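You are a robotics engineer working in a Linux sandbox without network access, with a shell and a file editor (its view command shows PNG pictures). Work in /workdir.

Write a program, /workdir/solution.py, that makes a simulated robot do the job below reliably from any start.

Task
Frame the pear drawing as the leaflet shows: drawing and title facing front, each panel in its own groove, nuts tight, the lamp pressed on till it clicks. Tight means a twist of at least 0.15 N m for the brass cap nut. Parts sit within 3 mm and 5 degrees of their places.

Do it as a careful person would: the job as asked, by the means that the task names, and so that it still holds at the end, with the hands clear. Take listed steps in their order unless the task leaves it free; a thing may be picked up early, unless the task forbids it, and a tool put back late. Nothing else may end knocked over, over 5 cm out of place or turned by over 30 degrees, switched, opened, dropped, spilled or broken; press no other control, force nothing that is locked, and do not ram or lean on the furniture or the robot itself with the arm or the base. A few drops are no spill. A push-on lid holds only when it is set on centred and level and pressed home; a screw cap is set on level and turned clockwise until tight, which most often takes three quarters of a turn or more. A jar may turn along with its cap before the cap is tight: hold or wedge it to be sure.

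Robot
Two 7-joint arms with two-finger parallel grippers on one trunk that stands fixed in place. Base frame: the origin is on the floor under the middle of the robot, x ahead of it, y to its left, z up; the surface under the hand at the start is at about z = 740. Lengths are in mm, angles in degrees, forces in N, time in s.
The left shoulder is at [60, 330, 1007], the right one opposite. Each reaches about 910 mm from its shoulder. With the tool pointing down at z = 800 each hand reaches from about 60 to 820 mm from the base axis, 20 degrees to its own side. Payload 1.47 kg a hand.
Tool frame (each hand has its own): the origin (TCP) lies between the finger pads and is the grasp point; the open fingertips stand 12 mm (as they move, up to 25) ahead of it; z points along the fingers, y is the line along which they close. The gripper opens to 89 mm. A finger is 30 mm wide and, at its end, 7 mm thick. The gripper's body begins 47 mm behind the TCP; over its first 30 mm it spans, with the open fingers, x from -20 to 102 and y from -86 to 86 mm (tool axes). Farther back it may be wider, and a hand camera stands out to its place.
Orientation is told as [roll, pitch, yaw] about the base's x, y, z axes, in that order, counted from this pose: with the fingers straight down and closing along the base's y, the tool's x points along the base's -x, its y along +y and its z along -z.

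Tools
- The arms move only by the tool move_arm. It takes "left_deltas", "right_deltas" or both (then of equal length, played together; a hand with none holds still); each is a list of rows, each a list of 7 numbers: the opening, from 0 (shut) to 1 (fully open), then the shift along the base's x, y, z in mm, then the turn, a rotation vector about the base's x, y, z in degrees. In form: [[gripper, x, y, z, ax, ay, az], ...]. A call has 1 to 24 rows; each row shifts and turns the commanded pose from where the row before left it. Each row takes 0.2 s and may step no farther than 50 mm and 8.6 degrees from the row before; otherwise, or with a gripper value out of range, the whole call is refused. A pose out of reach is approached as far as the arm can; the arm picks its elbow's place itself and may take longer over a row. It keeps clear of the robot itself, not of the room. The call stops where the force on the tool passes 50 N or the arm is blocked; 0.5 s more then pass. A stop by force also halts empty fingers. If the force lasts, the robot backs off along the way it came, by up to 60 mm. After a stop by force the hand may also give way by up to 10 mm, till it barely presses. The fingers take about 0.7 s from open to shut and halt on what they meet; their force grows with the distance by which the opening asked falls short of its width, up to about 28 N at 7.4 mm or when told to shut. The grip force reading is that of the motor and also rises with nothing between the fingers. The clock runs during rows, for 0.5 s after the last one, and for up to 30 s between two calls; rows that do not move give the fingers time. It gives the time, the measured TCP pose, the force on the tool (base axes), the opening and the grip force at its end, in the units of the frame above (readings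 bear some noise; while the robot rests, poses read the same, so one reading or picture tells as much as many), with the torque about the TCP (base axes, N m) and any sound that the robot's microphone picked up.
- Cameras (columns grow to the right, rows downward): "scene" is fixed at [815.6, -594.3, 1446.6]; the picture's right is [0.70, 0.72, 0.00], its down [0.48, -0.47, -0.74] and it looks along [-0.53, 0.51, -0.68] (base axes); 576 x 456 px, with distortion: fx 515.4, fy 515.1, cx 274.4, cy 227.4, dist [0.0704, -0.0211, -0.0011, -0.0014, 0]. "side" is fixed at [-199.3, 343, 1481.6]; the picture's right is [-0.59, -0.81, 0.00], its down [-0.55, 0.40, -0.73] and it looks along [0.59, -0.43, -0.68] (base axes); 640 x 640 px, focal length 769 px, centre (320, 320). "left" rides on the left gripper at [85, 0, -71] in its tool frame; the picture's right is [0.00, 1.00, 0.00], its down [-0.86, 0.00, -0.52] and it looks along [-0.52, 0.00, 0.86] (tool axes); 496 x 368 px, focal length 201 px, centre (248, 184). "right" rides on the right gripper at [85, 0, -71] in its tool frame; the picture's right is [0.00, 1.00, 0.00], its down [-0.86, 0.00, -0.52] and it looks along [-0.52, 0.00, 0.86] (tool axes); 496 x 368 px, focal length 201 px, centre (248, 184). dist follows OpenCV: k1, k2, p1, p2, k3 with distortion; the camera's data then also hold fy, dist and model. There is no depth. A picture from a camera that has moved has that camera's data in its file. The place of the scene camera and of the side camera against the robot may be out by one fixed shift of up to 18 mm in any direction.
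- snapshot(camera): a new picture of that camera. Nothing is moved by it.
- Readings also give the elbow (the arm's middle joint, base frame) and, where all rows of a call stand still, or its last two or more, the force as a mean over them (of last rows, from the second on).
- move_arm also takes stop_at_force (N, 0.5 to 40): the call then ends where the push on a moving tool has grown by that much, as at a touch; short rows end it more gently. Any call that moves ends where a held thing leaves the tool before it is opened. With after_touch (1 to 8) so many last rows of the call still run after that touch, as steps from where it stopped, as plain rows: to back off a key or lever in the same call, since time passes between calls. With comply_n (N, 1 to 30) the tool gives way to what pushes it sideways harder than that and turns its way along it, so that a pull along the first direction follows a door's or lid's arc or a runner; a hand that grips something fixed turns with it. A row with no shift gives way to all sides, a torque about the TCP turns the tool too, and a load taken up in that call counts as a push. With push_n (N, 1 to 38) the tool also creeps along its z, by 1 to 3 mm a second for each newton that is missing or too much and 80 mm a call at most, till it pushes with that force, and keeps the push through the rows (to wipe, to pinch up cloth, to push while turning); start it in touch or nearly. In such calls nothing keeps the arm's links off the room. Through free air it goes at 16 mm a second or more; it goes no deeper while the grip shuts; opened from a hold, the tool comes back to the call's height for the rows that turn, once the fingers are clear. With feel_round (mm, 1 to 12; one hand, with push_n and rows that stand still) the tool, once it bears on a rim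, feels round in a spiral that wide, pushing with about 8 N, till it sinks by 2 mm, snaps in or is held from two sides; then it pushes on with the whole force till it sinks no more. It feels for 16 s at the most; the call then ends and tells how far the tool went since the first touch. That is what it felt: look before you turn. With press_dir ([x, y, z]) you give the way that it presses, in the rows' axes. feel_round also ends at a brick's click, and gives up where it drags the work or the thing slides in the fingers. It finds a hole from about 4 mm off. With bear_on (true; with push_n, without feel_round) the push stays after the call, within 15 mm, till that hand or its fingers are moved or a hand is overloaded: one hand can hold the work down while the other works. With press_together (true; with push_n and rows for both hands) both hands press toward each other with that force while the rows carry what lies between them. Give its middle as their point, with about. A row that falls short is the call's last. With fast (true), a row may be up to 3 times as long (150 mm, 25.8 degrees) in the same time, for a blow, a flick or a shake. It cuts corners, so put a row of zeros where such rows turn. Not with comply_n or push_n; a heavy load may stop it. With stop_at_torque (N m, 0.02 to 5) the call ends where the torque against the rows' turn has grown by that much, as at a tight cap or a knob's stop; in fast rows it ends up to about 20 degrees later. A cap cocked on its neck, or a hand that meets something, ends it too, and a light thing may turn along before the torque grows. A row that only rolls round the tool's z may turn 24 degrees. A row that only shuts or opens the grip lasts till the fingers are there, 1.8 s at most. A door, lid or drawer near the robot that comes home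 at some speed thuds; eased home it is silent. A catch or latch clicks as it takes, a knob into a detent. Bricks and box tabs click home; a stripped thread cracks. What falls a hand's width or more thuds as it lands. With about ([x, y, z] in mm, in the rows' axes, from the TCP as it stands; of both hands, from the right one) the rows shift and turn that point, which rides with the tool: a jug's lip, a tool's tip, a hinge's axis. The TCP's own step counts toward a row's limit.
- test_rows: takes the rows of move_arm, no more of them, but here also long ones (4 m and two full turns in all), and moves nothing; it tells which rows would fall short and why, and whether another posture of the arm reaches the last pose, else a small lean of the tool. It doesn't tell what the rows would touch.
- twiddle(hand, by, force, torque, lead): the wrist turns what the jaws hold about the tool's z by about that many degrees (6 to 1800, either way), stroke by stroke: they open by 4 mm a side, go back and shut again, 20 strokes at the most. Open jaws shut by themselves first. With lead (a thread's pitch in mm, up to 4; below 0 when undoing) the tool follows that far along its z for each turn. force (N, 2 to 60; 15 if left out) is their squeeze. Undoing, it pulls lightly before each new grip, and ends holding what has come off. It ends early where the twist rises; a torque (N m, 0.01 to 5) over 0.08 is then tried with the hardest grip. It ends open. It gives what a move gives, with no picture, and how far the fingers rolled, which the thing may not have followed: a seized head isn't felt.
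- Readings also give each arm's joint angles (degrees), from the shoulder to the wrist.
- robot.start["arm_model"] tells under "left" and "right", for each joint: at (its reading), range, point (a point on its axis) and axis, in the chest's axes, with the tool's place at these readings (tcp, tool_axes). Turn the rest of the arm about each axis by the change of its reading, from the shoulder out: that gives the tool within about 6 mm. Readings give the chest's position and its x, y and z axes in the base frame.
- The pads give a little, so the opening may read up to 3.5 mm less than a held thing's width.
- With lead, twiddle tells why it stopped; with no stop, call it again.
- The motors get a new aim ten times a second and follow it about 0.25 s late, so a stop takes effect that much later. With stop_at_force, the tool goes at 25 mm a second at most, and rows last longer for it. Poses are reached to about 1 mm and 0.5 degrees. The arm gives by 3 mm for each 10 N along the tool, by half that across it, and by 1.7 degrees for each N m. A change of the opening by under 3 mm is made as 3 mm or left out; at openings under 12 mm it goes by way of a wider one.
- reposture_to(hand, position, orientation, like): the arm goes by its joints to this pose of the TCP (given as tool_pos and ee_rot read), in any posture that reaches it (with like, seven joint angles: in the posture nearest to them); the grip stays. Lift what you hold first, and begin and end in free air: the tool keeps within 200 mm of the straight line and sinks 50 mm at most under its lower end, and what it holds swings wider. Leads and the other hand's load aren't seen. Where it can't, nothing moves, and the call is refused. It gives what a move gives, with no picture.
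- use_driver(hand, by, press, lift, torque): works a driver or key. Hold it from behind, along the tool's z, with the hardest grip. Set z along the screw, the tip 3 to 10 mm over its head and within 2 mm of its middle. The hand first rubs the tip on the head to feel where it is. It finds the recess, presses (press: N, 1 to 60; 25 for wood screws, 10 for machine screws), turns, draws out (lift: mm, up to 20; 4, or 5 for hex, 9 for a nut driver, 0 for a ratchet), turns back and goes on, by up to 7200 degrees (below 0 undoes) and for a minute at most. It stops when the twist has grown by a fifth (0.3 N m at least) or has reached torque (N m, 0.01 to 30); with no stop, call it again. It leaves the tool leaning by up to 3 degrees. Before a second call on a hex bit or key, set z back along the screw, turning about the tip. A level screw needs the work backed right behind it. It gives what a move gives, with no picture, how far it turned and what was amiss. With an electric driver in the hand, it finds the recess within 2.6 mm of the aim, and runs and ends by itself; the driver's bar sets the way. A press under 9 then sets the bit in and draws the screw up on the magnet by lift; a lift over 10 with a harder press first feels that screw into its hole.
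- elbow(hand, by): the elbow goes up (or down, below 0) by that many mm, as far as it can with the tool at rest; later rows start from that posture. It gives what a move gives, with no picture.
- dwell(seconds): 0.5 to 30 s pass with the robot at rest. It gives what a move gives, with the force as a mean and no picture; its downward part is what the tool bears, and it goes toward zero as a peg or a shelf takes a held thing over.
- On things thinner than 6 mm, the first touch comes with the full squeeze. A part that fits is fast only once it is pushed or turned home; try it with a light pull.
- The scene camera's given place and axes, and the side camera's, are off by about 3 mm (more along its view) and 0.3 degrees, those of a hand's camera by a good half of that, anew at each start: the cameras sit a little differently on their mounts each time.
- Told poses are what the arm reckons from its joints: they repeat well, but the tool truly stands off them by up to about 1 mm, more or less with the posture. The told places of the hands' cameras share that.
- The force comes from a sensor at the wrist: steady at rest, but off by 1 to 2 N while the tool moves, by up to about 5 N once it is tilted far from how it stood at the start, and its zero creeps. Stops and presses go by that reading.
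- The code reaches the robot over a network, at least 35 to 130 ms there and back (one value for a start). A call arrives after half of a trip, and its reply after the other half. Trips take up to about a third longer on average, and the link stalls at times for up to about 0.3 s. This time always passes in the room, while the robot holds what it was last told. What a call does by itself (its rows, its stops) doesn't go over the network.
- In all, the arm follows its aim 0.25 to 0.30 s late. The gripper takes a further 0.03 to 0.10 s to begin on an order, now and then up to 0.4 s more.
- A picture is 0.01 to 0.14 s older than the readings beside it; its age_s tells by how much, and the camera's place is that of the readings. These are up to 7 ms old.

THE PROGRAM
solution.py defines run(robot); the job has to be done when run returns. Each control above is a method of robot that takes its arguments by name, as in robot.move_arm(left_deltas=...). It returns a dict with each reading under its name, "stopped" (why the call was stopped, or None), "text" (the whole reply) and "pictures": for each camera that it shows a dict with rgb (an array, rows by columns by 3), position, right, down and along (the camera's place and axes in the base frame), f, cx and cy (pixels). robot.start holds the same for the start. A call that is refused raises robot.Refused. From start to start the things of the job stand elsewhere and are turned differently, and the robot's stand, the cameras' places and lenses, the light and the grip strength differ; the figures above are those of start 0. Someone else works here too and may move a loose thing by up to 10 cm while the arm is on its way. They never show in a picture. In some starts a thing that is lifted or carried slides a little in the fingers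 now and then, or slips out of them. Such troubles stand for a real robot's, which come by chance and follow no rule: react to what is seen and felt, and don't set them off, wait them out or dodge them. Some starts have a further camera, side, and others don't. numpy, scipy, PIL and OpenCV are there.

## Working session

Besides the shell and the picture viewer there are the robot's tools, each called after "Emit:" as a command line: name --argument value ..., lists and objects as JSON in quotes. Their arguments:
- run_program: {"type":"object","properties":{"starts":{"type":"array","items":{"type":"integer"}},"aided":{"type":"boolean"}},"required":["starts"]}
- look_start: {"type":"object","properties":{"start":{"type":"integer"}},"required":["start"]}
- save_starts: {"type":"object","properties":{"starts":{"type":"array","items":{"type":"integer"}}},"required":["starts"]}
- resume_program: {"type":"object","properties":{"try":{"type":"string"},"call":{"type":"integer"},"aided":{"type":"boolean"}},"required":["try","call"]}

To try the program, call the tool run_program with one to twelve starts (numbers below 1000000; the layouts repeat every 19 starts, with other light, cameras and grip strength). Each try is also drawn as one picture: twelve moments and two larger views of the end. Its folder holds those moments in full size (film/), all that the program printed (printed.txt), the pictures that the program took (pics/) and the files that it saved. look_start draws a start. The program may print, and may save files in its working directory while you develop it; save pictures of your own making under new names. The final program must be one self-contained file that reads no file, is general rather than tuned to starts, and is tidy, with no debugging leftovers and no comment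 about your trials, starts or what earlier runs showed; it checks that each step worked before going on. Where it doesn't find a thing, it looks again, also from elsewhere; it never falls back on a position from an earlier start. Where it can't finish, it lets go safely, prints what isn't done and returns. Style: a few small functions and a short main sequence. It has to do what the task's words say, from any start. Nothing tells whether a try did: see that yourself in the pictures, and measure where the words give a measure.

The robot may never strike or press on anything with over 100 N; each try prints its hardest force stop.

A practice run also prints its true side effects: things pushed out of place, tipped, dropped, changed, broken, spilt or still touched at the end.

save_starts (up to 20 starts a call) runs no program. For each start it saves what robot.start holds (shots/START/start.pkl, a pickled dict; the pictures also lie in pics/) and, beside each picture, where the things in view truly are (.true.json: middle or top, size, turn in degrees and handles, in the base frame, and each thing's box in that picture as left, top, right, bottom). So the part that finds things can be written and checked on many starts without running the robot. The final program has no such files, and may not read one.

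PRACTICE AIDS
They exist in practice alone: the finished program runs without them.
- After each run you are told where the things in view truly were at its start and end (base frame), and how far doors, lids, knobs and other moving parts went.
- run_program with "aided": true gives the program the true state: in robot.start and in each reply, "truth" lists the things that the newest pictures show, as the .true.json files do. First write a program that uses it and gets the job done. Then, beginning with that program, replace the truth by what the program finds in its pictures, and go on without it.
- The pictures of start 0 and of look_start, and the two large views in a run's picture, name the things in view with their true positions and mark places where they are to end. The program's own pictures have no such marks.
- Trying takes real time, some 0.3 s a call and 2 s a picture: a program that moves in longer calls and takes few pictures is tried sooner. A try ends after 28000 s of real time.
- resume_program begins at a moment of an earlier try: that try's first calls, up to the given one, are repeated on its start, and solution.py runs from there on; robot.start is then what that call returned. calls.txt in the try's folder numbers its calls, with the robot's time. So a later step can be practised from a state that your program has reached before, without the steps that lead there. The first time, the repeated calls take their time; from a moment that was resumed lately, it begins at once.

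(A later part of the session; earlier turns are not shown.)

View /workdir/tmp/s84.png

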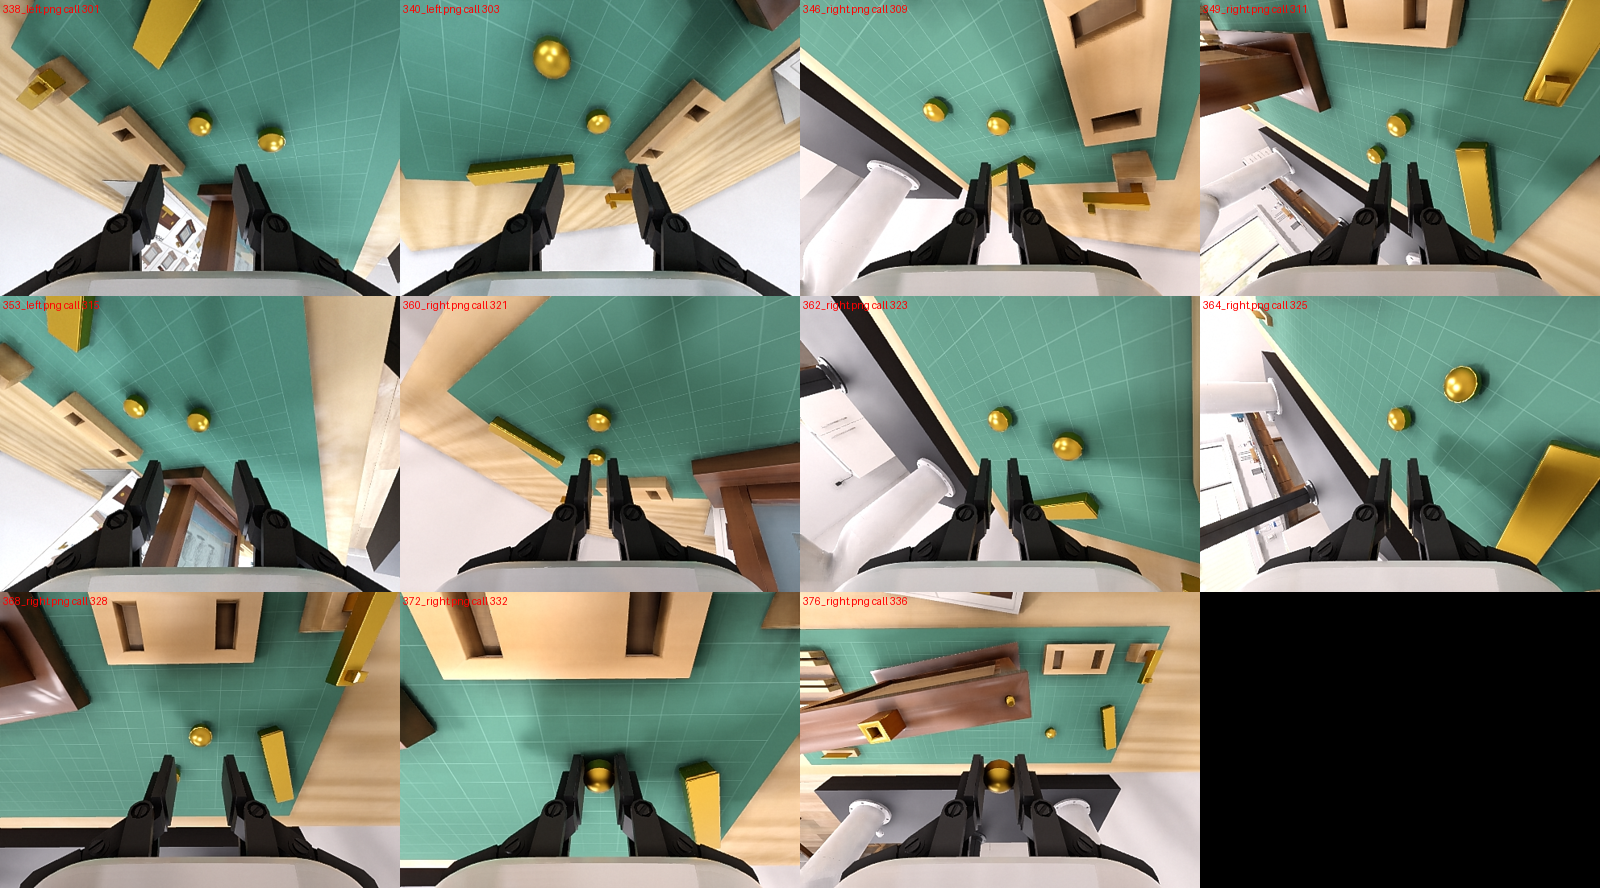

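View /workdir/tmp/s83.png

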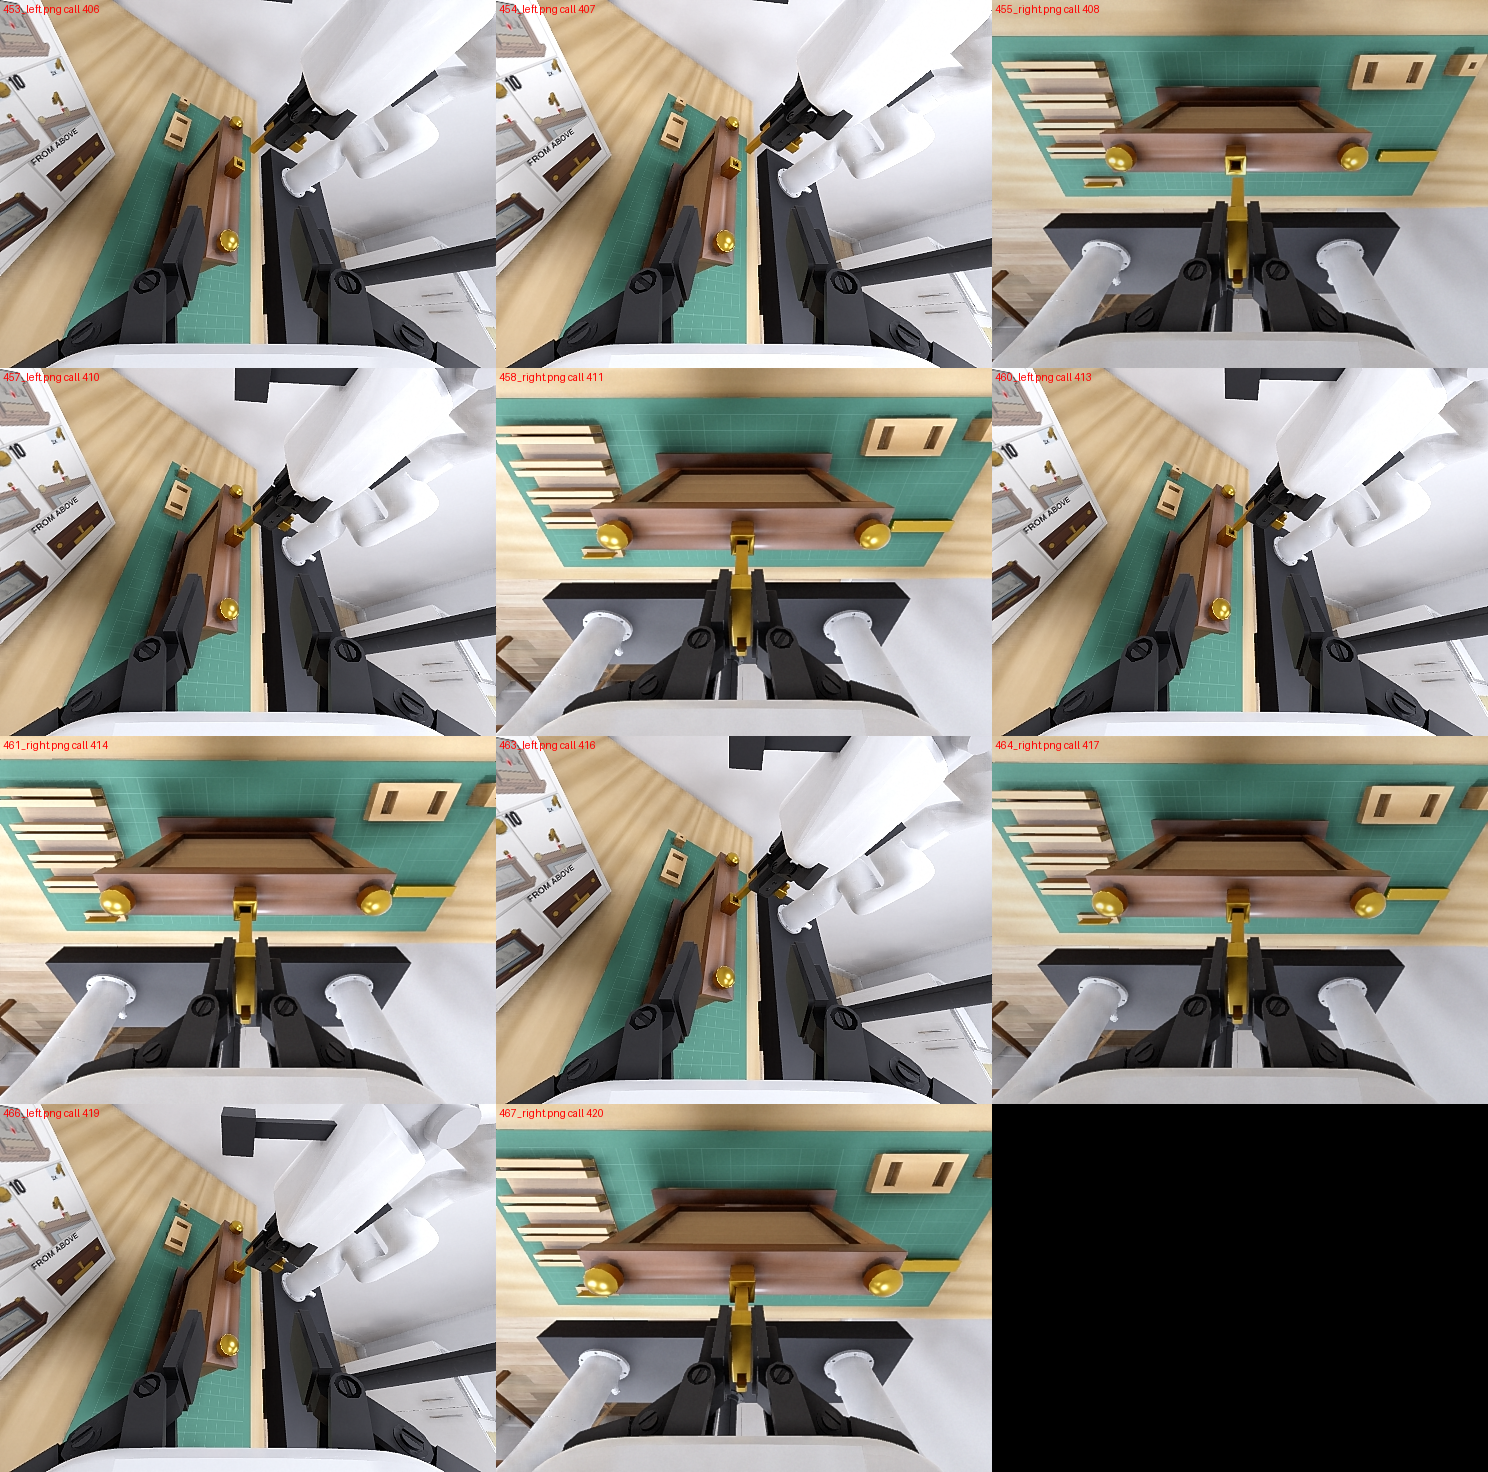

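```bash
cd /workdir && cat dev.py | head -60; cat runs/047_start84/pics/353_left.json | head -c 600; echo; cat src/e_hand.py
```

```text
import sys,glob,pickle,time
sys.path.insert(0,'/workdir')
for _f in sorted(glob.glob('/workdir/src/*.py')): exec(compile(open(_f).read(),_f,'exec'))
from tools import load,montage,truth,lastrun
np.set_printoptions(precision=2,suppress=True,linewidth=200)
def tool(p,yaw=0,pitch=0,roll=0): return pose(p,Rotation.from_euler('xyz',[roll,pitch,yaw],degrees=True).as_matrix()@np.diag([-1.,1,-1]))
class FakeHand:
    def __init__(s,side='right'): s.mount=pose();s.side=side;s.backdrop=None
def survey_views(s):
    f=sorted(glob.glob(f'/workdir/runs/*_start{s}/survey.pk'))[-1]
    hs={k:FakeHand(k) for k in('left','right')}
    return [View(p,hs[k],rb) for p,k,rb in load(f)]
COLS=[(255,255,0),(255,0,255),(0,255,255),(0,0,255),(255,100,0),(255,255,255),(0,255,0),(0,128,255)]
def overlay(v,items,s=2,blockers=NO_BOXES,crop=None):
    im=cv2.resize(np.clip(v.image[...,::-1],0,255).astype(np.uint8),None,fx=s,fy=s,interpolation=cv2.INTER_CUBIC)
    for k,t in enumerate(items):
        sh,T=(t.shape,t.pose) if isinstance(t,Thing) else t
        if T is None: continue
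        for x,y in (v.edges(sh,T,blockers)[1]+.5)*s-.5: cv2.circle(im,(int(x+.5),int(y+.5)),0 if s<3 else 1,COLS[k%8],-1)
    return im if crop is None else im[int(crop[1]*s):int(crop[3]*s),int(crop[0]*s):int(crop[2]*s)]
def vortho(v,o,u,w,ur,wr,s=1,grid=100):
    a=np.arange(ur[0],ur[1],1/s);b=np.arange(wr[0],wr[1],1/s)
    P=np.array(o)+a[None,:,None]*np.array(u)+b[:,None,None]*np.array(w)
    q=v.project(P).astype(np.float32)
    im=np.clip(cv2.remap(v.image[...,::-1].copy(),q[...,0],q[...,1],cv2.INTER_CUBIC),0,255).astype(np.uint8)
    for t in np.arange(np.ceil(ur[0]/grid)*grid,ur[1],grid):
        x=int((t-ur[0])*s); cv2.putText(im,str(int(t)),(x-8,12),0,.35,(255,255,0))
        for k in np.arange(np.ceil(wr[0]/grid)*grid,wr[1],grid): cv2.circle(im,(x,int((k-wr[0])*s)),1,(255,255,0),-1)
    for t in np.arange(np.ceil(wr[0]/grid)*grid,wr[1],grid): cv2.putText(im,str(int(t)),(2,int((t-wr[0])*s)+4),0,.35,(255,255,0))
    return im
def pr(T): return None if T is None else np.r_[T[:3,3],gap(pose(),T)[1]].round(1).tolist()
def plinth_at(s): return np.array([t['centre'][:2] for t in truth(s%19) if 'plinth' in t['name']][0]+[746])
def start_of(s): return load(f'/workdir/shots/{s%19}/start.pkl')
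def calib(s):
    vs=survey_views(s);return vs,calibrate(find_board(vs[:2]),vs)
ALL=[0,1,2,3,4,5,6,7,8,9,10,11,12,14,15,16,17,18]
def pfit(build,p,views,sigma=None,blockers=NO_BOXES,reaches=(4,3,2,1.5,1.5)):
    """build(p)->lines (n,2,3) in base frame, and boxes that hide"""
    p=np.array(p,float);p0=p.copy();sigma=np.ones(len(p))*5 if sigma is None else np.array(sigma,float)
    for reach in reaches:
        L,Bx=build(p);L=np.array(L);n=np.maximum(1,norm(L[:,1]-L[:,0])//2).astype(int)
        k=np.repeat(np.arange(len(L)),n);sh=np.concatenate([(np.arange(m)+1)/(m+1) for m in n])[:,None]
        pts=lambda q:(lambda M:M[k,0]*(1-sh)+M[k,1]*sh)(np.array(build(q)[0]))
        P=pts(p);J=np.stack([(pts(p+.01*e)-P)/.01 for e in np.eye(len(p))],-1);al=unit(L[k,1]-L[k,0]);F=[]
        for v in views:
            ok=v.shows(P,np.vstack([blockers,grown(np.array(Bx).reshape(-1,4,4),-.15)]))
            px=v.project(P[ok]);nm=unit(v.project(P[ok]+al[ok])-px)[:,::-1]*(1,-1)
            F.append((np.einsum('ni,nij->nj',v.pull(P[ok],nm),J[ok]),*v.steps(px,nm,reach,POST)))
        p+=robust_step(*map(np.concatenate,zip(*F)),reach,sigma,p-p0)
    return p
def boxes_lines(bs): return [e for b in bs for e in box_edges(b)]
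def scene_of(s,fresh=False):
    import os
    f=f'/workdir/tmp/scene{s}.pk';sc=Scene()
    if fresh or not os.path.exists(f):
        vs=survey_views(s);sc.board=find_board(vs[:2]);sc.find(vs)
        pickle.dump((sc.board,sc.leaflet.pose,[p.pose for p in sc.parts]),open(f,'wb'))
    B,sc.leaflet.pose,P=load(f);sc.board=sc.plinth.pose=sc.holders.pose=B;sc.known=True
    for p,T in zip(sc.parts,P): p.pose=T
    return sc
{"position": [278.3, -299.3, 871.2], "right": [-0.8355, 0.4896, -0.2495], "down": [0.149, 0.6389, 0.7547], "along": [0.5289, 0.5933, -0.6068], "f": 201.2, "cx": 248.0, "cy": 184.0, "age_s": 0.055}


# ---------------------------------------------------------------- hands

ROOM = 25  # the distance that a travelling hand likes to keep
STEADY = 0.35  # a smaller turn only adds to the error


class Hand:
    """One arm with its gripper and camera, and what it holds."""

    def __init__(self, robot, side, scene):
        self.robot, self.side, self.scene = robot, side, scene
        self.arm, self.other = Arm(robot.start, side), None
        self.mount, self.opening, self.backdrop = pose(), FULL_OPENING, None
        self.load = self.hold = self.span = None  # the thing in the fingers, its pose in the tool's frame, its width
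        self.read(robot.start)

    def read(self, reply):
        self.pose, self.width = tool_pose(reply, self.side), reply[self.side + "_grip_width"]
        self.q, self.force = np.array(reply[self.side + "_joint angles"]), np.array(reply[self.side + "_contact_force"])
        if self.load:
            self.load.pose = self.pose @ self.hold

    def call(self, control, **arguments):
        reply = getattr(self.robot, control)(**arguments)
        self.read(reply)
        self.backdrop = None
        self.scene.clicked |= "snap" in str(reply.get("heard"))
        if self.load and (self.width < 1 or "left the tool" in str(reply["stopped"])):
            name, self.load.pose, self.load = self.load.name, None, None
            raise Trouble(f"the {name} slipped out of the fingers")
        return reply

    def move(self, poses, step=30, **options):
        """Goes through the poses on straight lines; only a touch that was asked for may stop it."""
        rows = []
        for A, B in zip([self.pose] + list(poses), poses):
            shift, turn = gap(A, B)
            turn *= norm(turn) > (STEADY if len(poses) == 1 else 0.01)
            n = int(max(norm(shift) / step, norm(turn) / 8.5)) + 1
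            rows += [[self.opening / FULL_OPENING] + np.r_[shift / n, turn / n].round(3).tolist()] * n
        for k in range(0, len(rows), 24):
            reply = self.call("move_arm", **{self.side + "_deltas": rows[k:k + 24]}, **options)
            if reply["stopped"] and "row's line" in reply["stopped"]:
                break
            if reply["stopped"] or any("out of reach" in key for key in reply):
                raise Trouble(f"the {self.side} hand didn't get through: {reply['stopped'] or 'out of reach'}")
        return reply

    def carry(self, poses, **options):
        """As move, with poses of the thing in the fingers."""
        if norm(gap(self.load.pose, poses[-1])[1]) < STEADY:
            poses = [pose(T[:3, 3], self.load.pose[:3, :3]) for T in poses]
        return self.move(poses @ inv(self.hold), **options)

    def grip(self, opening):
        self.opening = float(np.clip(opening, 0, FULL_OPENING))
        self.call("move_arm", **{self.side + "_deltas": [[self.opening / FULL_OPENING] + [0] * 6]})

    def push_down(self, **options):
        """Presses straight down with a steady, light force."""
        self.call("move_arm", **{self.side + "_deltas": [[0] * 7] * 8}, push_n=8, press_dir=[0, 0, -1], **options)

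    def snap(self):
        picture = self.robot.snapshot(camera=self.side)["pictures"][self.side]
        return View(picture, self, np.vstack([grown(self.pose @ gripper_boxes(self.width), 1.5), self.other.body()]))

    def carried(self):
        """The boxes that move with the tool, in its frame."""
        return np.vstack([hand_boxes(self.width)] + ([self.hold @ self.load.shape.boxes] if self.load else []))

    def body(self):
        return np.vstack([self.pose @ hand_boxes(self.width), self.arm.boxes(self.q[None])[0], [self.arm.column]])

    def room(self, poses):
        """How free the bare hand is at each of these poses."""
        return separation(np.array(poses)[:, None] @ hand_boxes(self.width), np.vstack([self.obstacles(), self.other.body()]))

    def swept(self, path):
        """The room that hand and arm take on a path from here."""
        q = self.arm.track(np.array([path]), self.q)[0][0]
        return np.vstack([*np.array(path)[:, None] @ self.carried(), *self.arm.boxes(q)])

    def obstacles(self, *but):
        return np.vstack([self.scene.boxes(self.load, *but), [self.arm.column, self.other.arm.keep_out, MAST]])

    def clearance(self, q, carried, obstacles, limits=True):
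        """For each posture, how free it is (mm) of the obstacles, the joints' ends and, with a load, the table's edge."""
        flat = q.reshape(-1, 7)
        tools = self.arm.tools(flat)
        free = [separation(np.concatenate([tools[:, None] @ carried, self.arm.boxes(flat)[:, 1:]], 1), obstacles, ROOM)]
        if limits:
            free.append(4 * self.arm.slack(flat))
        if limits and self.load:
            middles = apply(inv(self.scene.board) @ tools @ self.hold, [self.load.shape.middle])
            free.append(6 + (middles[:, 0, 0] - TABLE_EDGE) / 4)
        return np.min(free, 0).reshape(q.shape[:-1])

    def postures(self, paths, carried, obstacles):
        """For each path (n x m poses): the best posture to begin it in, and the least clearance on the way."""
        best, starts = np.full(len(paths), -99.0), np.zeros((len(paths), 7))
        for swing in (0, 40, -40):
            k = np.flatnonzero(best < 3)
            if len(k):
                q, miss = self.arm.track(paths[k], self.arm.postures(paths[k, 0], swing)[0])
                free = np.where(miss < 1, self.clearance(q, carried, obstacles).min(1), -99)
                better = free > best[k]
                best[k[better]], starts[k[better]] = free[better], q[better, 0]
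        return starts, best

    def route(self, goal, q_goal, obstacles):
        """Postures to pass on straight joint lines to the goal, or None."""
        ends, carried = np.array([self.pose, goal]), self.carried()
        q_ends = np.array([self.arm.solve(ends[:1], self.q)[0][0], q_goal])
        free_ends = self.clearance(q_ends, carried, obstacles)
        inward = unit((self.arm.shoulder - ends[:, :3, 3]) * (1, 1, 0))
        top = ends[:, 2, 3].max()
        lifts = [(0, 0), (50, 50)] + [top + up - ends[:, 2, 3] for up in (0, 50, 100, 160, 230, 300)]
        vias = [pose(lift[k] * Z + back * inward[k]) @ ends[k] for lift in lifts for back in (0, 110) for k in (0, 1)]
        vias = self.arm.solve(np.array(vias), np.tile(q_ends, (len(vias) // 2, 1)), 8)[0].reshape(-1, 2, 7)
        at = np.r_[np.linspace(0, 1, 10), np.linspace(1, 2, 24), np.linspace(2, 3, 10)]
        blend, random = np.maximum(0, 1 - np.abs(at[:, None] - range(4))), np.random.default_rng(0)
        for tries_left in range(14, -1, -1):
            routes = np.array([[q_ends[0], *pair, q_ends[1]] for pair in vias])
            q = blend @ routes
            free, tips = self.clearance(q, carried, obstacles), self.arm.tools(q.reshape(-1, 7))[:, :3, 3]
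            ramp = (free_ends + 0.25 * norm(tips[:, None] - ends[:, :3, 3])).min(1).reshape(free.shape)
            lack = np.maximum(0, np.minimum(ROOM, ramp) - free)
            k = np.argmin(norm(np.diff(routes, axis=1)).sum(1) + 10 * lack.max(1) + lack.sum(1))
            if lack[k].max() < 6 or not tries_left and free[k].min() > min(6, *free_ends) - 2:
                return routes[k]
            vias = vias[k] + random.normal(size=(24, 2, 7)) * np.linspace(0, 16, 24)[:, None, None]
        return None

    def travel(self, goal, q_goal, then=()):
        """Goes to the goal clear of everything, in a posture like q_goal, from which it can go on through then."""
        onward = self.arm.track(np.array([[goal, *then]]), q_goal)[0][0]
        if not self.other.load and self.clearance(onward, self.carried(), self.other.body(), False).min() < ROOM:
            self.other.park()
        if not self.go(goal, onward, then) and (self.other.load or not self.other.park() or not self.go(goal, onward, then)):
            raise NoWay(f"the {self.side} hand finds no way")

    def go(self, goal, onward, then=()):
        """Follows a route to the goal, if there is one: by rows where they keep the arm clear, else by its joints."""
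        obstacles = np.vstack([self.obstacles(), grown(self.other.body(), 10)])
        route = self.route(goal, onward[0], obstacles)
        if route is None:
            return False
        path = self.rows(route)
        q, miss = self.arm.track(np.array([[*path, *then]]), route[0])
        wanted = min(15, self.clearance(np.r_[route, onward], NO_BOXES, obstacles).min()) - 3
        if miss[0] > 2 or self.clearance(q[0], NO_BOXES, obstacles).min() < wanted:
            if not all(np.abs(q - self.q).max() < 3 or self.reposture(q) for q in route[1:]):
                return False
            path = [goal]
        self.move(path)
        return True

    def reposture(self, q, halvings=3):
        """Goes to a posture by the joints, half the way first where the robot won't go at once; tells whether it got there."""
        T = self.arm.tools(q[None])[0]
        turn = Rotation.from_matrix(T[:3, :3] @ np.diag([-1.0, 1, -1])).as_euler("xyz", degrees=True)
        try:
            self.call("reposture_to", hand=self.side, position=T[:3, 3].tolist(), orientation=turn.tolist(), like=q.tolist())
            return True
        except self.robot.Refused:
            return halvings > 0 and all(self.reposture(via, halvings - 1) for via in ((self.q + q) / 2, q))

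    def rows(self, route):
        """The tool's poses along a route, a row apart."""
        fine = np.vstack([np.linspace(a, b, 60) for a, b in zip(route, route[1:])])
        tools = self.arm.tools(fine)
        shift, turn = gap(tools[:-1], tools[1:])
        clock = np.r_[0, np.cumsum(np.max([norm(shift) / 28, norm(turn) / 8, np.abs(np.diff(fine, axis=0)).max(1) / 9], 0))]
        ticks = np.linspace(0, clock[-1], int(clock[-1]) + 2)[1:]
        return self.arm.tools(np.transpose([np.interp(ticks, clock, joint) for joint in fine.T]))

    def back_off(self):
        """Takes the hand, and what it holds, out from among the things, by the first way that is free for it."""
        for _ in range(7):
            back = -self.pose[:3, 2]
            ways = [Z, back, unit(back * (1, 1, 0))] if self.load else [back, Z, unit(back * (1, 1, 0))]
            ways.append(unit((self.arm.shoulder - self.pose[:3, 3]) * (1, 1, 0)))
            paths = np.array([[pose(by * way) @ self.pose for by in range(0, 31, 5)] for way in ways])
            q, miss = self.arm.track(paths, self.q)
            paths = paths[(miss < 1) & (self.arm.slack(q[:, -1]) > 0)]
            free = [path for path in paths if self.room(path).min() > min(3, *self.room(path[:1])) - 1]
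            clear = separation(self.pose @ self.carried()[None], self.obstacles())[0] > 12
            if clear or not free or self.move(free[0][-1:], step=5, stop_at_force=15)["stopped"]:
                return

    def park(self):
        """Goes out of the other hand's way; tells whether it moved."""
        outward = self.arm.outward
        rests = np.array([aimed(self.arm.shoulder + (x, y * outward, 150), -Z, -outward * X)
                          for x, y in ((250, 110), (130, 220))])
        q, free = self.postures(rests[:, None], self.carried(), np.vstack([self.obstacles(), self.other.body()]))
        k = free.argmax()
        return norm(gap(self.pose, rests[k])[0]) > 20 and self.go(rests[k], q[k:k + 1])


def look(hands, target, eyes, costs, avoid=NO_BOXES):
    """A picture of the target from one of the eyes, each of which has its cost; None where no hand gets there."""
    cameras = [aimed(eye, target - eye, (np.cos(a), np.sin(a), 0.01)) @ pose(turn=(-8, 0, 0))
               for eye in eyes for a in np.radians(ALL_ROUND)]
    tools, costs = cameras @ inv(CAMERA), np.repeat(costs, 12)
    tools, costs = tools[tools[:, 2, 2] < 0.1], costs[tools[:, 2, 2] < 0.1]
    options = []
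    for hand in hands:
        q, free = hand.postures(tools[:, None], hand.carried(), np.vstack([hand.obstacles(), grown(avoid, 15)]))
        cost = costs + norm(q - hand.q) + 2 * np.abs(q[:, 2]) + 8 * (ROOM - free)
        options += [(cost[k], hand, tools[k], q[k]) for k in np.flatnonzero(free > 12)]
    for _, hand, goal, q in sorted(options, key=lambda option: option[0])[:3]:
        try:
            hand.travel(goal, q)
            return hand.snap()
        except NoWay:
            continue
    return None
```

```bash
cd /workdir && cat src/f_scene.py src/d_arm.py
```

```text
# ---------------------------------------------------------------- finding things

def find_board(views):
    """The board's rough pose: where a rectangle of the mat's size is greenest."""
    best = (0.35, None)
    grid = np.moveaxis(np.mgrid[-450:451:5, -700:701:5, 0:1], 0, -1)[:, :, 0]
    for yaw in range(-20, 21, 2):
        centre = pose((500, 0, 746), yaw * Z)
        points = apply(centre, grid)
        green = np.max([view.inside(view.project(points)) * view.sample(view.tints[..., GREEN], points) for view in views], 0)
        score = cv2.blur(green, (161, 61))
        k = np.unravel_index(score.argmax(), score.shape)
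        if score[k] > best[0]:
            best = score[k], centre @ pose(grid[k] - MAT.middle * (1, 1, 0))
    return best[1]


def calibrate(board, views):
    """The board's exact pose; how the cameras sit on the hands is found along with it."""
    whole = Shape([*PLINTH.blocks, *MAT.blocks, *HOLDERS.blocks[1:]], spacing=4)
    return fit([(whole, board, (10, 10, 0.05, 0.01, 0.01, 2), board)], views, NO_BOXES, (6, 4, 3, 2, 1.5), mounts=True)[0]


def find_leaflet(board, evidence):
    """The leaflet's pose on the table."""
    sheet = apply(LEAFLET.blocks[0], np.mgrid[0:1, -0.95:1:0.19, -0.95:1:0.19].reshape(3, -1).T)
    beside = apply(LEAFLET.blocks[0], [(0, y, z) for y in (-1.08, 1.08) for z in np.arange(-0.9, 0.3, 0.1)]
                   + [(0, y, -1.1) for y in np.arange(-0.9, 1, 0.1)])
    middle = board @ pose((280, 0, -6))
    for step in (40, 13, 4):
        poses = np.array([middle @ pose((step * x, step * y, 0), step / 4 * yaw * Z)
                          for x in range(-3, 4) for y in range(-7, 8) for yaw in range(-3, 4)])
        votes = [evidence(apply(poses, points), PAPER).mean(1) for points in (sheet, beside)]
        middle = poses[np.argmax(votes[0] - 0.5 * votes[1])]
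    return fit_one(LEAFLET, middle, (5, 5, 0.1, 0.01, 0.01, 2), evidence.views)


def rack_order(views, slots, names):
    """Which of the named panels stands in which slot: each but the pane has a colour of its own."""
    looks = []
    for k, T in enumerate(slots):
        border = apply(T, [(0, y, 139) for y in range(-90, 91, 10)])
        others = np.vstack([NO_BOXES] + [S @ PANEL.boxes for S in slots[:k] + slots[k + 1:]])
        facing = [view for view in views if abs(unit(view.eye - border[9]) @ T[:3, 0]) > 0.2]
        seen = np.vstack([np.zeros(6)] + [view.sample(view.tints, border[view.shows(border, others)]) for view in facing]).mean(0)
        looks.append(dict(zip(PANELS, (seen[BROWN], seen[PAPER], seen[BLUE], 0))))
    return max(itertools.permutations(names), key=lambda order: sum(look[name] for look, name in zip(looks, order)))


class Scene:
    """What is known of the things on the table."""

    def __init__(self):
        self.board, self.rack, self.last_seen, self.known, self.clicked = None, {}, {}, False, False
        self.plinth, self.holders = Thing("plinth", PLINTH), Thing("holders", HOLDERS)
        self.leaflet = Thing("leaflet", LEAFLET)
        self.parts = [Thing(name, shape) for name, shape in PARTS]

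    def loose(self):
        return [part for part in self.parts if not part.seat and part.pose is not None]

    def fixed(self):
        return [self.plinth, self.holders] + [part for part in self.parts if part.seat]

    def empty(self):
        """The seats that are still to be filled, in the leaflet's order."""
        return [seat for seat in SEATS if all(part.seat is not seat for part in self.parts)]

    def others(self, *but):
        """The boxes of all things but these."""
        return boxes_of(thing for thing in self.fixed() + self.loose() + [self.leaflet] if thing not in but)

    def boxes(self, *but):
        """All that an arm has to keep clear of; before a survey that is all the space low over the table."""
        unknown = NO_BOXES if self.known else [box((170, 1200), 2000, (700, 1020))]
        if self.board is None:
            return np.array(unknown)
        return np.vstack([unknown, self.board @ np.vstack([[TABLE], MAT.boxes, WALLS]), self.others(*but)])

    def floor(self, points):
        """The height of the table, the mat or a holder's bottom under each point."""
        level = apply(inv(self.board), points) * (1, 1, 0)
        return self.board[2, 3] - 6 * ~within(level - Z, MAT.boxes) + 4 * within(level + Z, HOLDERS.boxes)

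    def find(self, views):
        """Finds the plinth, the leaflet and the loose parts, first where they last were; those that don't show get no pose."""
        if not self.known:
            self.plinth.pose = self.holders.pose = self.board = calibrate(self.board, views)
        hints = {part: self.board @ HOMES[part.name] for part in self.parts if part.name in HOMES and not self.known}
        hints |= {part: part.pose for part in self.loose() if part.name not in PANELS}
        for thing in self.loose() + [self.leaflet]:
            thing.pose = None
        self.find_panels(views)
        self.find_plinth(views)
        self.leaflet.pose = find_leaflet(self.board, Evidence(views, self.fixed() + self.loose()))
        evidence, floor = Evidence(views, self.fixed() + self.loose() + [self.leaflet]), self.board[2, 3] - 6
        for part, T in hints.items():
            merit, F = best_fit(part.shape, rolled(part.shape, T), evidence, floor, self.others(self.holders), (4, 2, 1.5))
            if merit > 0.3 if part.name in HOMES else merit > 0.9 and not shifted(part.shape, F, views, self.others()):
                part.pose = T if part.name in HOMES else self.settled(part.shape, F, views, self.others())
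                evidence.explain(part)
        wanted = [part for part in self.parts if part.pose is None and part.name not in PANELS]
        rooms = np.mgrid[-230:330:6, -560:560:6, 0:130:6], np.mgrid[-50:30:6, -130:130:6, 132:280:6]
        grid = apply(self.board, np.hstack([room.reshape(3, -1) for room in rooms]).T)
        for colour in (WALNUT, BRASS):
            points = grid[evidence(grid, colour) > 0.3]
            points = points[~within(points, grown(self.leaflet.boxes[:1], 15))]  # it has pictures of the parts
            while shapes := {part.shape: part for part in wanted if part.pose is None and part.shape.colours[0] == colour}:
                options = [(*hunt(shape, evidence, points, floor, self.others()), part) for shape, part in shapes.items()]
                merit, T, part = max(options, key=lambda option: option[0] + option[2].shape.size.max() / 600)
                if merit < 0.75:
                    break
                part.pose = self.settled(part.shape, T, views, self.others())
                evidence.explain(part)
        self.known = True
        self.last_seen |= hints | {part: part.pose for part in self.loose()}

    def find_plinth(self, views):
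        """Finds the plinth anew, in case it was pushed; what is seated on it goes along."""
        before = self.plinth.pose
        around = np.array([before @ pose((x, y, 0), yaw * Z) for x in range(-100, 101, 5) for y in range(-100, 101, 5)
                           for yaw in range(-20, 21, 5)])
        rough = around[Evidence(views, [self.holders] + self.loose()).score(PLINTH, around).argmax()]
        options = []
        for T, liking in ((before, 0.1), (rough, 0)):
            blockers = np.vstack([boxes_of(self.loose()), T @ inv(before) @ boxes_of(self.fixed()[2:])])
            T = fit_one(PLINTH, T, (4, 4, 1e-3, 1e-3, 1e-3, 2), views, blockers, (6, 4, 3, 2, 1.5))
            options.append((support(PLINTH, T, views, blockers) + liking, T))
        move = max(options, key=lambda option: option[0])[1] @ inv(before)
        if norm(apply(move @ before, PLINTH.corners) - apply(before, PLINTH.corners)).max() > 2.5:
            for thing in [self.plinth] + self.fixed()[2:]:
                thing.pose = move @ thing.pose

    def find_panels(self, views):
        """Finds the panels in the rack."""
        wanted = {part.name: part for part in self.parts if part.name in PANELS and not part.seat}
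        slots = [self.board @ pose((x, 285, 4)) for x in RACK_SLOTS]
        if len(wanted) == len(slots):
            self.rack = dict(zip(rack_order(views, slots, PANELS), slots))
        jobs = [(part.shape, self.rack[name], (1, 2, 0.3, 0.1, 2, 0.5), self.rack[name]) for name, part in wanted.items()]
        for part, T in zip(wanted.values(), fit(jobs, views, self.others(), (4, 3, 2, 1.5)) if jobs else ()):
            part.pose = T

    def settled(self, shape, T, views, blockers):
        """The pose put right, where the thing lies flat on the mat or the table."""
        side = CUBE_TURNS[(T @ CUBE_TURNS)[:, 2, 2].argmax()]
        flat = aimed(apply(T, shape.middle), Z, (T @ side)[:3, 1]) @ inv(side) @ pose(-shape.middle)
        corners = apply(flat, shape.corners)
        drops = corners[:, 2].min() - self.floor(corners)
        flat = fit_one(shape, raised(flat, -drops.min()), (3, 3, 1e-3, 1e-3, 1e-3, 3), views, blockers, (3, 2, 1.5))
        needed = (0.92 if np.ptp(drops) else 0.75) * support(shape, T, views, blockers)
        return flat if abs(drops.min()) < 8 and support(shape, flat, views, blockers) > needed else T


def find_grooves(hands, post, views):
    """Turns the post's pose so that its grooves are where the pictures show them; looks closer where they don't tell.

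    A post that is seated the wrong way round counts as loose again."""
    turns, blockers = [post.pose, post.pose @ pose(turn=180 * Z)], hands[0].scene.others(post)
    for tries_left in (2, 1, 0):
        votes = [grooviness(T, views, blockers) for T in turns]
        if np.ptp(votes) > 0.4 or not tries_left:
            break
        ways = unit(RANDOM.normal(size=(400, 3)))
        squareness = np.abs(ways @ post.pose[:3, 1])
        ok = (squareness > 0.55) & (ways[:, 2] > 0.3) & ~hidden(post.middle + 200 * ways, post.middle, blockers)
        eyes, costs = post.middle + 200 * ways[ok][:40], -400 * squareness[ok][:40]
        views = list(filter(None, views + [look(hands, post.middle, eyes, costs)]))
    if votes[1] > votes[0] + 0.4 * bool(post.seat):
        post.pose, post.seat = turns[1], None


def nut_lie(board, lie, views, blockers):
    """Whether the nut at about this place stands, lies on its side or is upside down: its pose, after its merit."""
    best = 0
    for spread, turn, tilt in itertools.product((4, 2.5, 1), range(0, 360, 10), (0, 90, 180)):
        T = pose(RANDOM.normal(apply(lie, NUT.middle), spread), board[:3, :3])
        T = T @ pose(turn=turn * Z * (tilt == 90)) @ pose(turn=tilt * X) @ pose(-NUT.middle)
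        T = fit_one(NUT, T, [4] * 3 + [0.01 + 3 * (tilt > 0)] * 3, views, blockers, (5, 3, 1.5))
        merit = (support(NUT, T, views, blockers) + 0.15 * hollowness(T, views, blockers)
                 - within(apply(T, [NUT.middle]), blockers)[0])
        if merit > best:
            best, lie = merit, T
    return best, lie


def title_lie(before, lie, views, blockers):
    """Which way round the title at about this pose is: its pose, after its merit. If its letters don't show, it is as before."""
    fits = [fit_one(TITLE, T, [2] * 6, views, blockers) for T in (before, lie)]
    best = max(fits, key=lambda T: support(TITLE, T, views, blockers))
    flips = rolled(TITLE, best, (0, 180), (0, 180))
    return (support(TITLE, best, views, blockers),
            max(flips, key=lambda T: lettering(T, views, blockers) - norm(gap(before, T)[1]) / 900))


def find_lie(hands, part, before):
    """Finds from close by how a nut or the title lies, near where it was before; if it doesn't show, it gets no pose."""
    scene, shape, part.pose = hands[0].scene, part.shape, before
    middle, blockers, views = part.middle, scene.others(part), []
    for turn in (45, -45, -135, 135):
        eyes = np.array([off_from(middle, turn + by, up, far) for far in (165, 220) for up in (45, 70) for by in (0, -25, 25)])
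        views.append(look(hands, middle, eyes, 40 * np.arange(len(eyes)) + 1000 * hidden(eyes, middle, blockers)))
    views, part.pose = list(filter(None, views)), None
    around = middle + np.mgrid[-60:61:4, -60:61:4, -8:9:4].reshape(3, -1).T
    lie = hunt(shape, Evidence(views, scene.fixed() + scene.loose()), around, scene.floor([middle])[0], blockers)[1]
    if lie is not None:
        merit, lie = nut_lie(scene.board, lie, views, blockers) if shape is NUT else title_lie(before, lie, views, blockers)
        part.pose = scene.settled(shape, lie, views, blockers) if merit > 0.42 else None


def survey(hands):
    """Looks at the whole board from all round and finds what lies there."""
    scene, views = hands[0].scene, []
    if scene.board is None:
        for hand in hands:
            hand.move([raised(hand.pose, max(0, 1080 - hand.pose[2, 3]))])
        for ahead, hand in itertools.product((500, 650), hands):
            if scene.board is None:
                side = hand.arm.outward * Y
                views.append(look([hand], (ahead, 0, 746) + 130 * side, [(420, 0, 1270) + 260 * side], [0]))
                scene.board = find_board(list(filter(None, views))) if len(views) > 1 else None
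        if scene.board is None:
            raise Trouble("the parts board is not in sight")
    for x, y in ((-200, 330), (-200, -30), (-200, -470), (-30, -250), (130, -470), (130, -130), (130, 130), (0, 420)):
        x, y = (x, y) + scene.known * RANDOM.uniform(-50, 50, 2)
        eyes = apply(scene.board, [(x - back, y, 410 + up) for back in (0, 50, 100, 150) for up in (0, 40)])
        views.append(look(hands, apply(scene.board, (0.4 * x, 0.75 * y - 10, 0)), eyes, 40 * np.arange(len(eyes))))
    views = list(filter(None, views))
    scene.find(views)
    for part, T in scene.last_seen.items():
        if part.shape is POST and part in scene.loose():
            find_grooves(hands, part, views)
        elif part.shape in (NUT, TITLE) and not part.seat and part.name == scene.empty()[0].name:
            find_lie(hands, part, T)


# ---------------------------------------------------------------- arms

MAST = box((-160, 0), 150, (0, 2000))  # the robot's own, between the arms


def tool_pose(reply, side):
    turn = Rotation.from_euler("xyz", reply[side + "_ee_rot"], degrees=True).as_matrix()
    return pose(reply[side + "_tool_pos"], turn @ np.diag([-1.0, 1, -1]))


class Arm:
    """One arm's kinematics; works on whole batches of postures (n x 7)."""

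    def __init__(self, start, side):
        model = start["arm_model"][side]
        chest = pose(start["chest position"], np.transpose(start["chest axes"]))
        self.at, self.range = np.array(model["at"]), np.array(model["range"])
        self.points, self.axes = apply(chest, model["point"]), unit(np.array(model["axis"]) @ chest[:3, :3].T)
        self.cross = np.cross(np.eye(3), self.axes[:, None])
        self.tool = chest @ pose(model["tcp"], Rotation.from_matrix(np.transpose(model["tool_axes"])).as_matrix())
        self.shoulder = self.points[1]
        self.column = pose(self.shoulder) @ box(110, 110, (-300, 70))
        self.keep_out = pose(self.shoulder) @ box(180, 180, (-300, 250))  # for the other arm
        self.outward = np.sign(self.shoulder[1])
        mirror, ahead = np.diag([1, -self.outward, 1, 1]), -self.outward * self.axes[4]
        elbow, forearm, wrist = [aimed(self.points[5], z, self.axes[j]) @ mirror
                                 for z, j in ((ahead, 3), (ahead, 5), (self.tool[:3, 2], 5))]
        upper_arm = aimed(self.shoulder, self.points[3] - self.shoulder, self.axes[3])
        self.bones = np.array([upper_arm @ box(110, 140, (-45, 345)), elbow @ box((-42, 122), (-105, 50), (-388, -230)),
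                               elbow @ box(80, 80, (-230, -120)), forearm @ box(70, (-100, -30), (-150, 35)),
                               wrist @ box(78, (-95, 48), 78), wrist @ box(span(-76, 76), 76, (-45, 100))])

    def links(self, q):
        """How each link has moved since the start."""
        a = np.radians(q - self.at)[..., None, None]
        links = np.tile(np.eye(4), (len(q), 7, 1, 1))
        links[..., :3, :3] += np.sin(a) * self.cross + (1 - np.cos(a)) * (self.cross @ self.cross)
        links[..., :3, 3] = self.points - (links[..., :3, :3] @ self.points[..., None])[..., 0]
        for j in range(1, 7):
            links[:, j] = links[:, j - 1] @ links[:, j]
        return links

    def tools(self, q):
        return self.links(q)[:, 6] @ self.tool

    def boxes(self, q):
        """The arm's boxes, from the upper arm out."""
        return self.links(q)[:, [2, 3, 3, 4, 5, 5]] @ self.bones

    def slack(self, q):
        """How far the joints are from their ends, and the elbow from stretched."""
        return np.minimum(np.minimum(q - self.range[:, 0], self.range[:, 1] - q).min(-1), (q[..., 3] - 23) / 2)

    def solve(self, targets, q, rounds=4, swing=None):
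        """The postures nearest to q that put the tool at the targets, and by how much they miss.

        With swing, the upper arm's roll is drawn toward that angle as well."""
        q = np.array(np.broadcast_to(q, (len(targets), 7)), float)
        for left in range(rounds, -1, -1):
            links = self.links(q)
            T = links[:, 6] @ self.tool
            shift, turn = gap(T, targets)
            error = np.c_[shift, 300 * np.radians(turn)]
            if not left:
                return q, norm(error)
            axes = (links[..., :3, :3] @ self.axes[..., None])[..., 0]
            points = (links[..., :3, :3] @ self.points[..., None])[..., 0] + links[..., :3, 3]
            J = np.concatenate([np.cross(axes, T[:, None, :3, 3] - points), 300 * axes], 2)
            drift = np.zeros_like(q)
            if swing is not None and left > 3:
                drift[:, 2] = np.radians(np.clip(swing - q[:, 2], -25, 25))
            error = error * np.minimum(1, 150 / (norm(error)[:, None] + 1e-9)) - (drift[:, None] @ J)[:, 0]
            step = J @ np.linalg.solve(J.transpose(0, 2, 1) @ J + 100 * np.eye(6), error[..., None])
            q += np.degrees(step[..., 0] + drift)

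    def postures(self, targets, swing=0):
        """Elbow-up postures for the targets, and by how much they miss."""
        q = np.tile([0, 0, 0, 110, 0, 70, 0.0], (len(targets), 1))
        ahead = self.tools(q[:1])[0, :2, 3] - self.shoulder[:2]
        wrist = (targets[:, :3, 3] - 200 * targets[:, :3, 2] - self.shoulder)[:, :2]
        q[:, 0] = np.degrees(np.angle((wrist @ (1, 1j)) / (ahead @ (1, 1j)))) * self.axes[0, 2]
        R = self.tools(q)[:, :3, :3].transpose(0, 2, 1) @ targets[:, :3, :3]
        roll = np.degrees(np.arctan2(R[:, 1, 0] - R[:, 0, 1], R[:, 0, 0] + R[:, 1, 1]))
        q[:, 6] = roll * np.sign(self.axes[6] @ self.tool[:3, 2])
        q, miss = self.solve(targets, q, 16, swing)
        q[:, ::2] = (q[:, ::2] + 180) % 360 - 180
        return q, miss

    def track(self, paths, q):
        """The postures in which the controller follows each path (n x m poses) from q, and the worst miss."""
        postures, misses = [], []
        for targets in np.swapaxes(paths, 0, 1):
            q, miss = self.solve(targets, q)
            postures.append(q)
            misses.append(miss)
        return np.stack(postures, 1), np.max(misses, 0)
```

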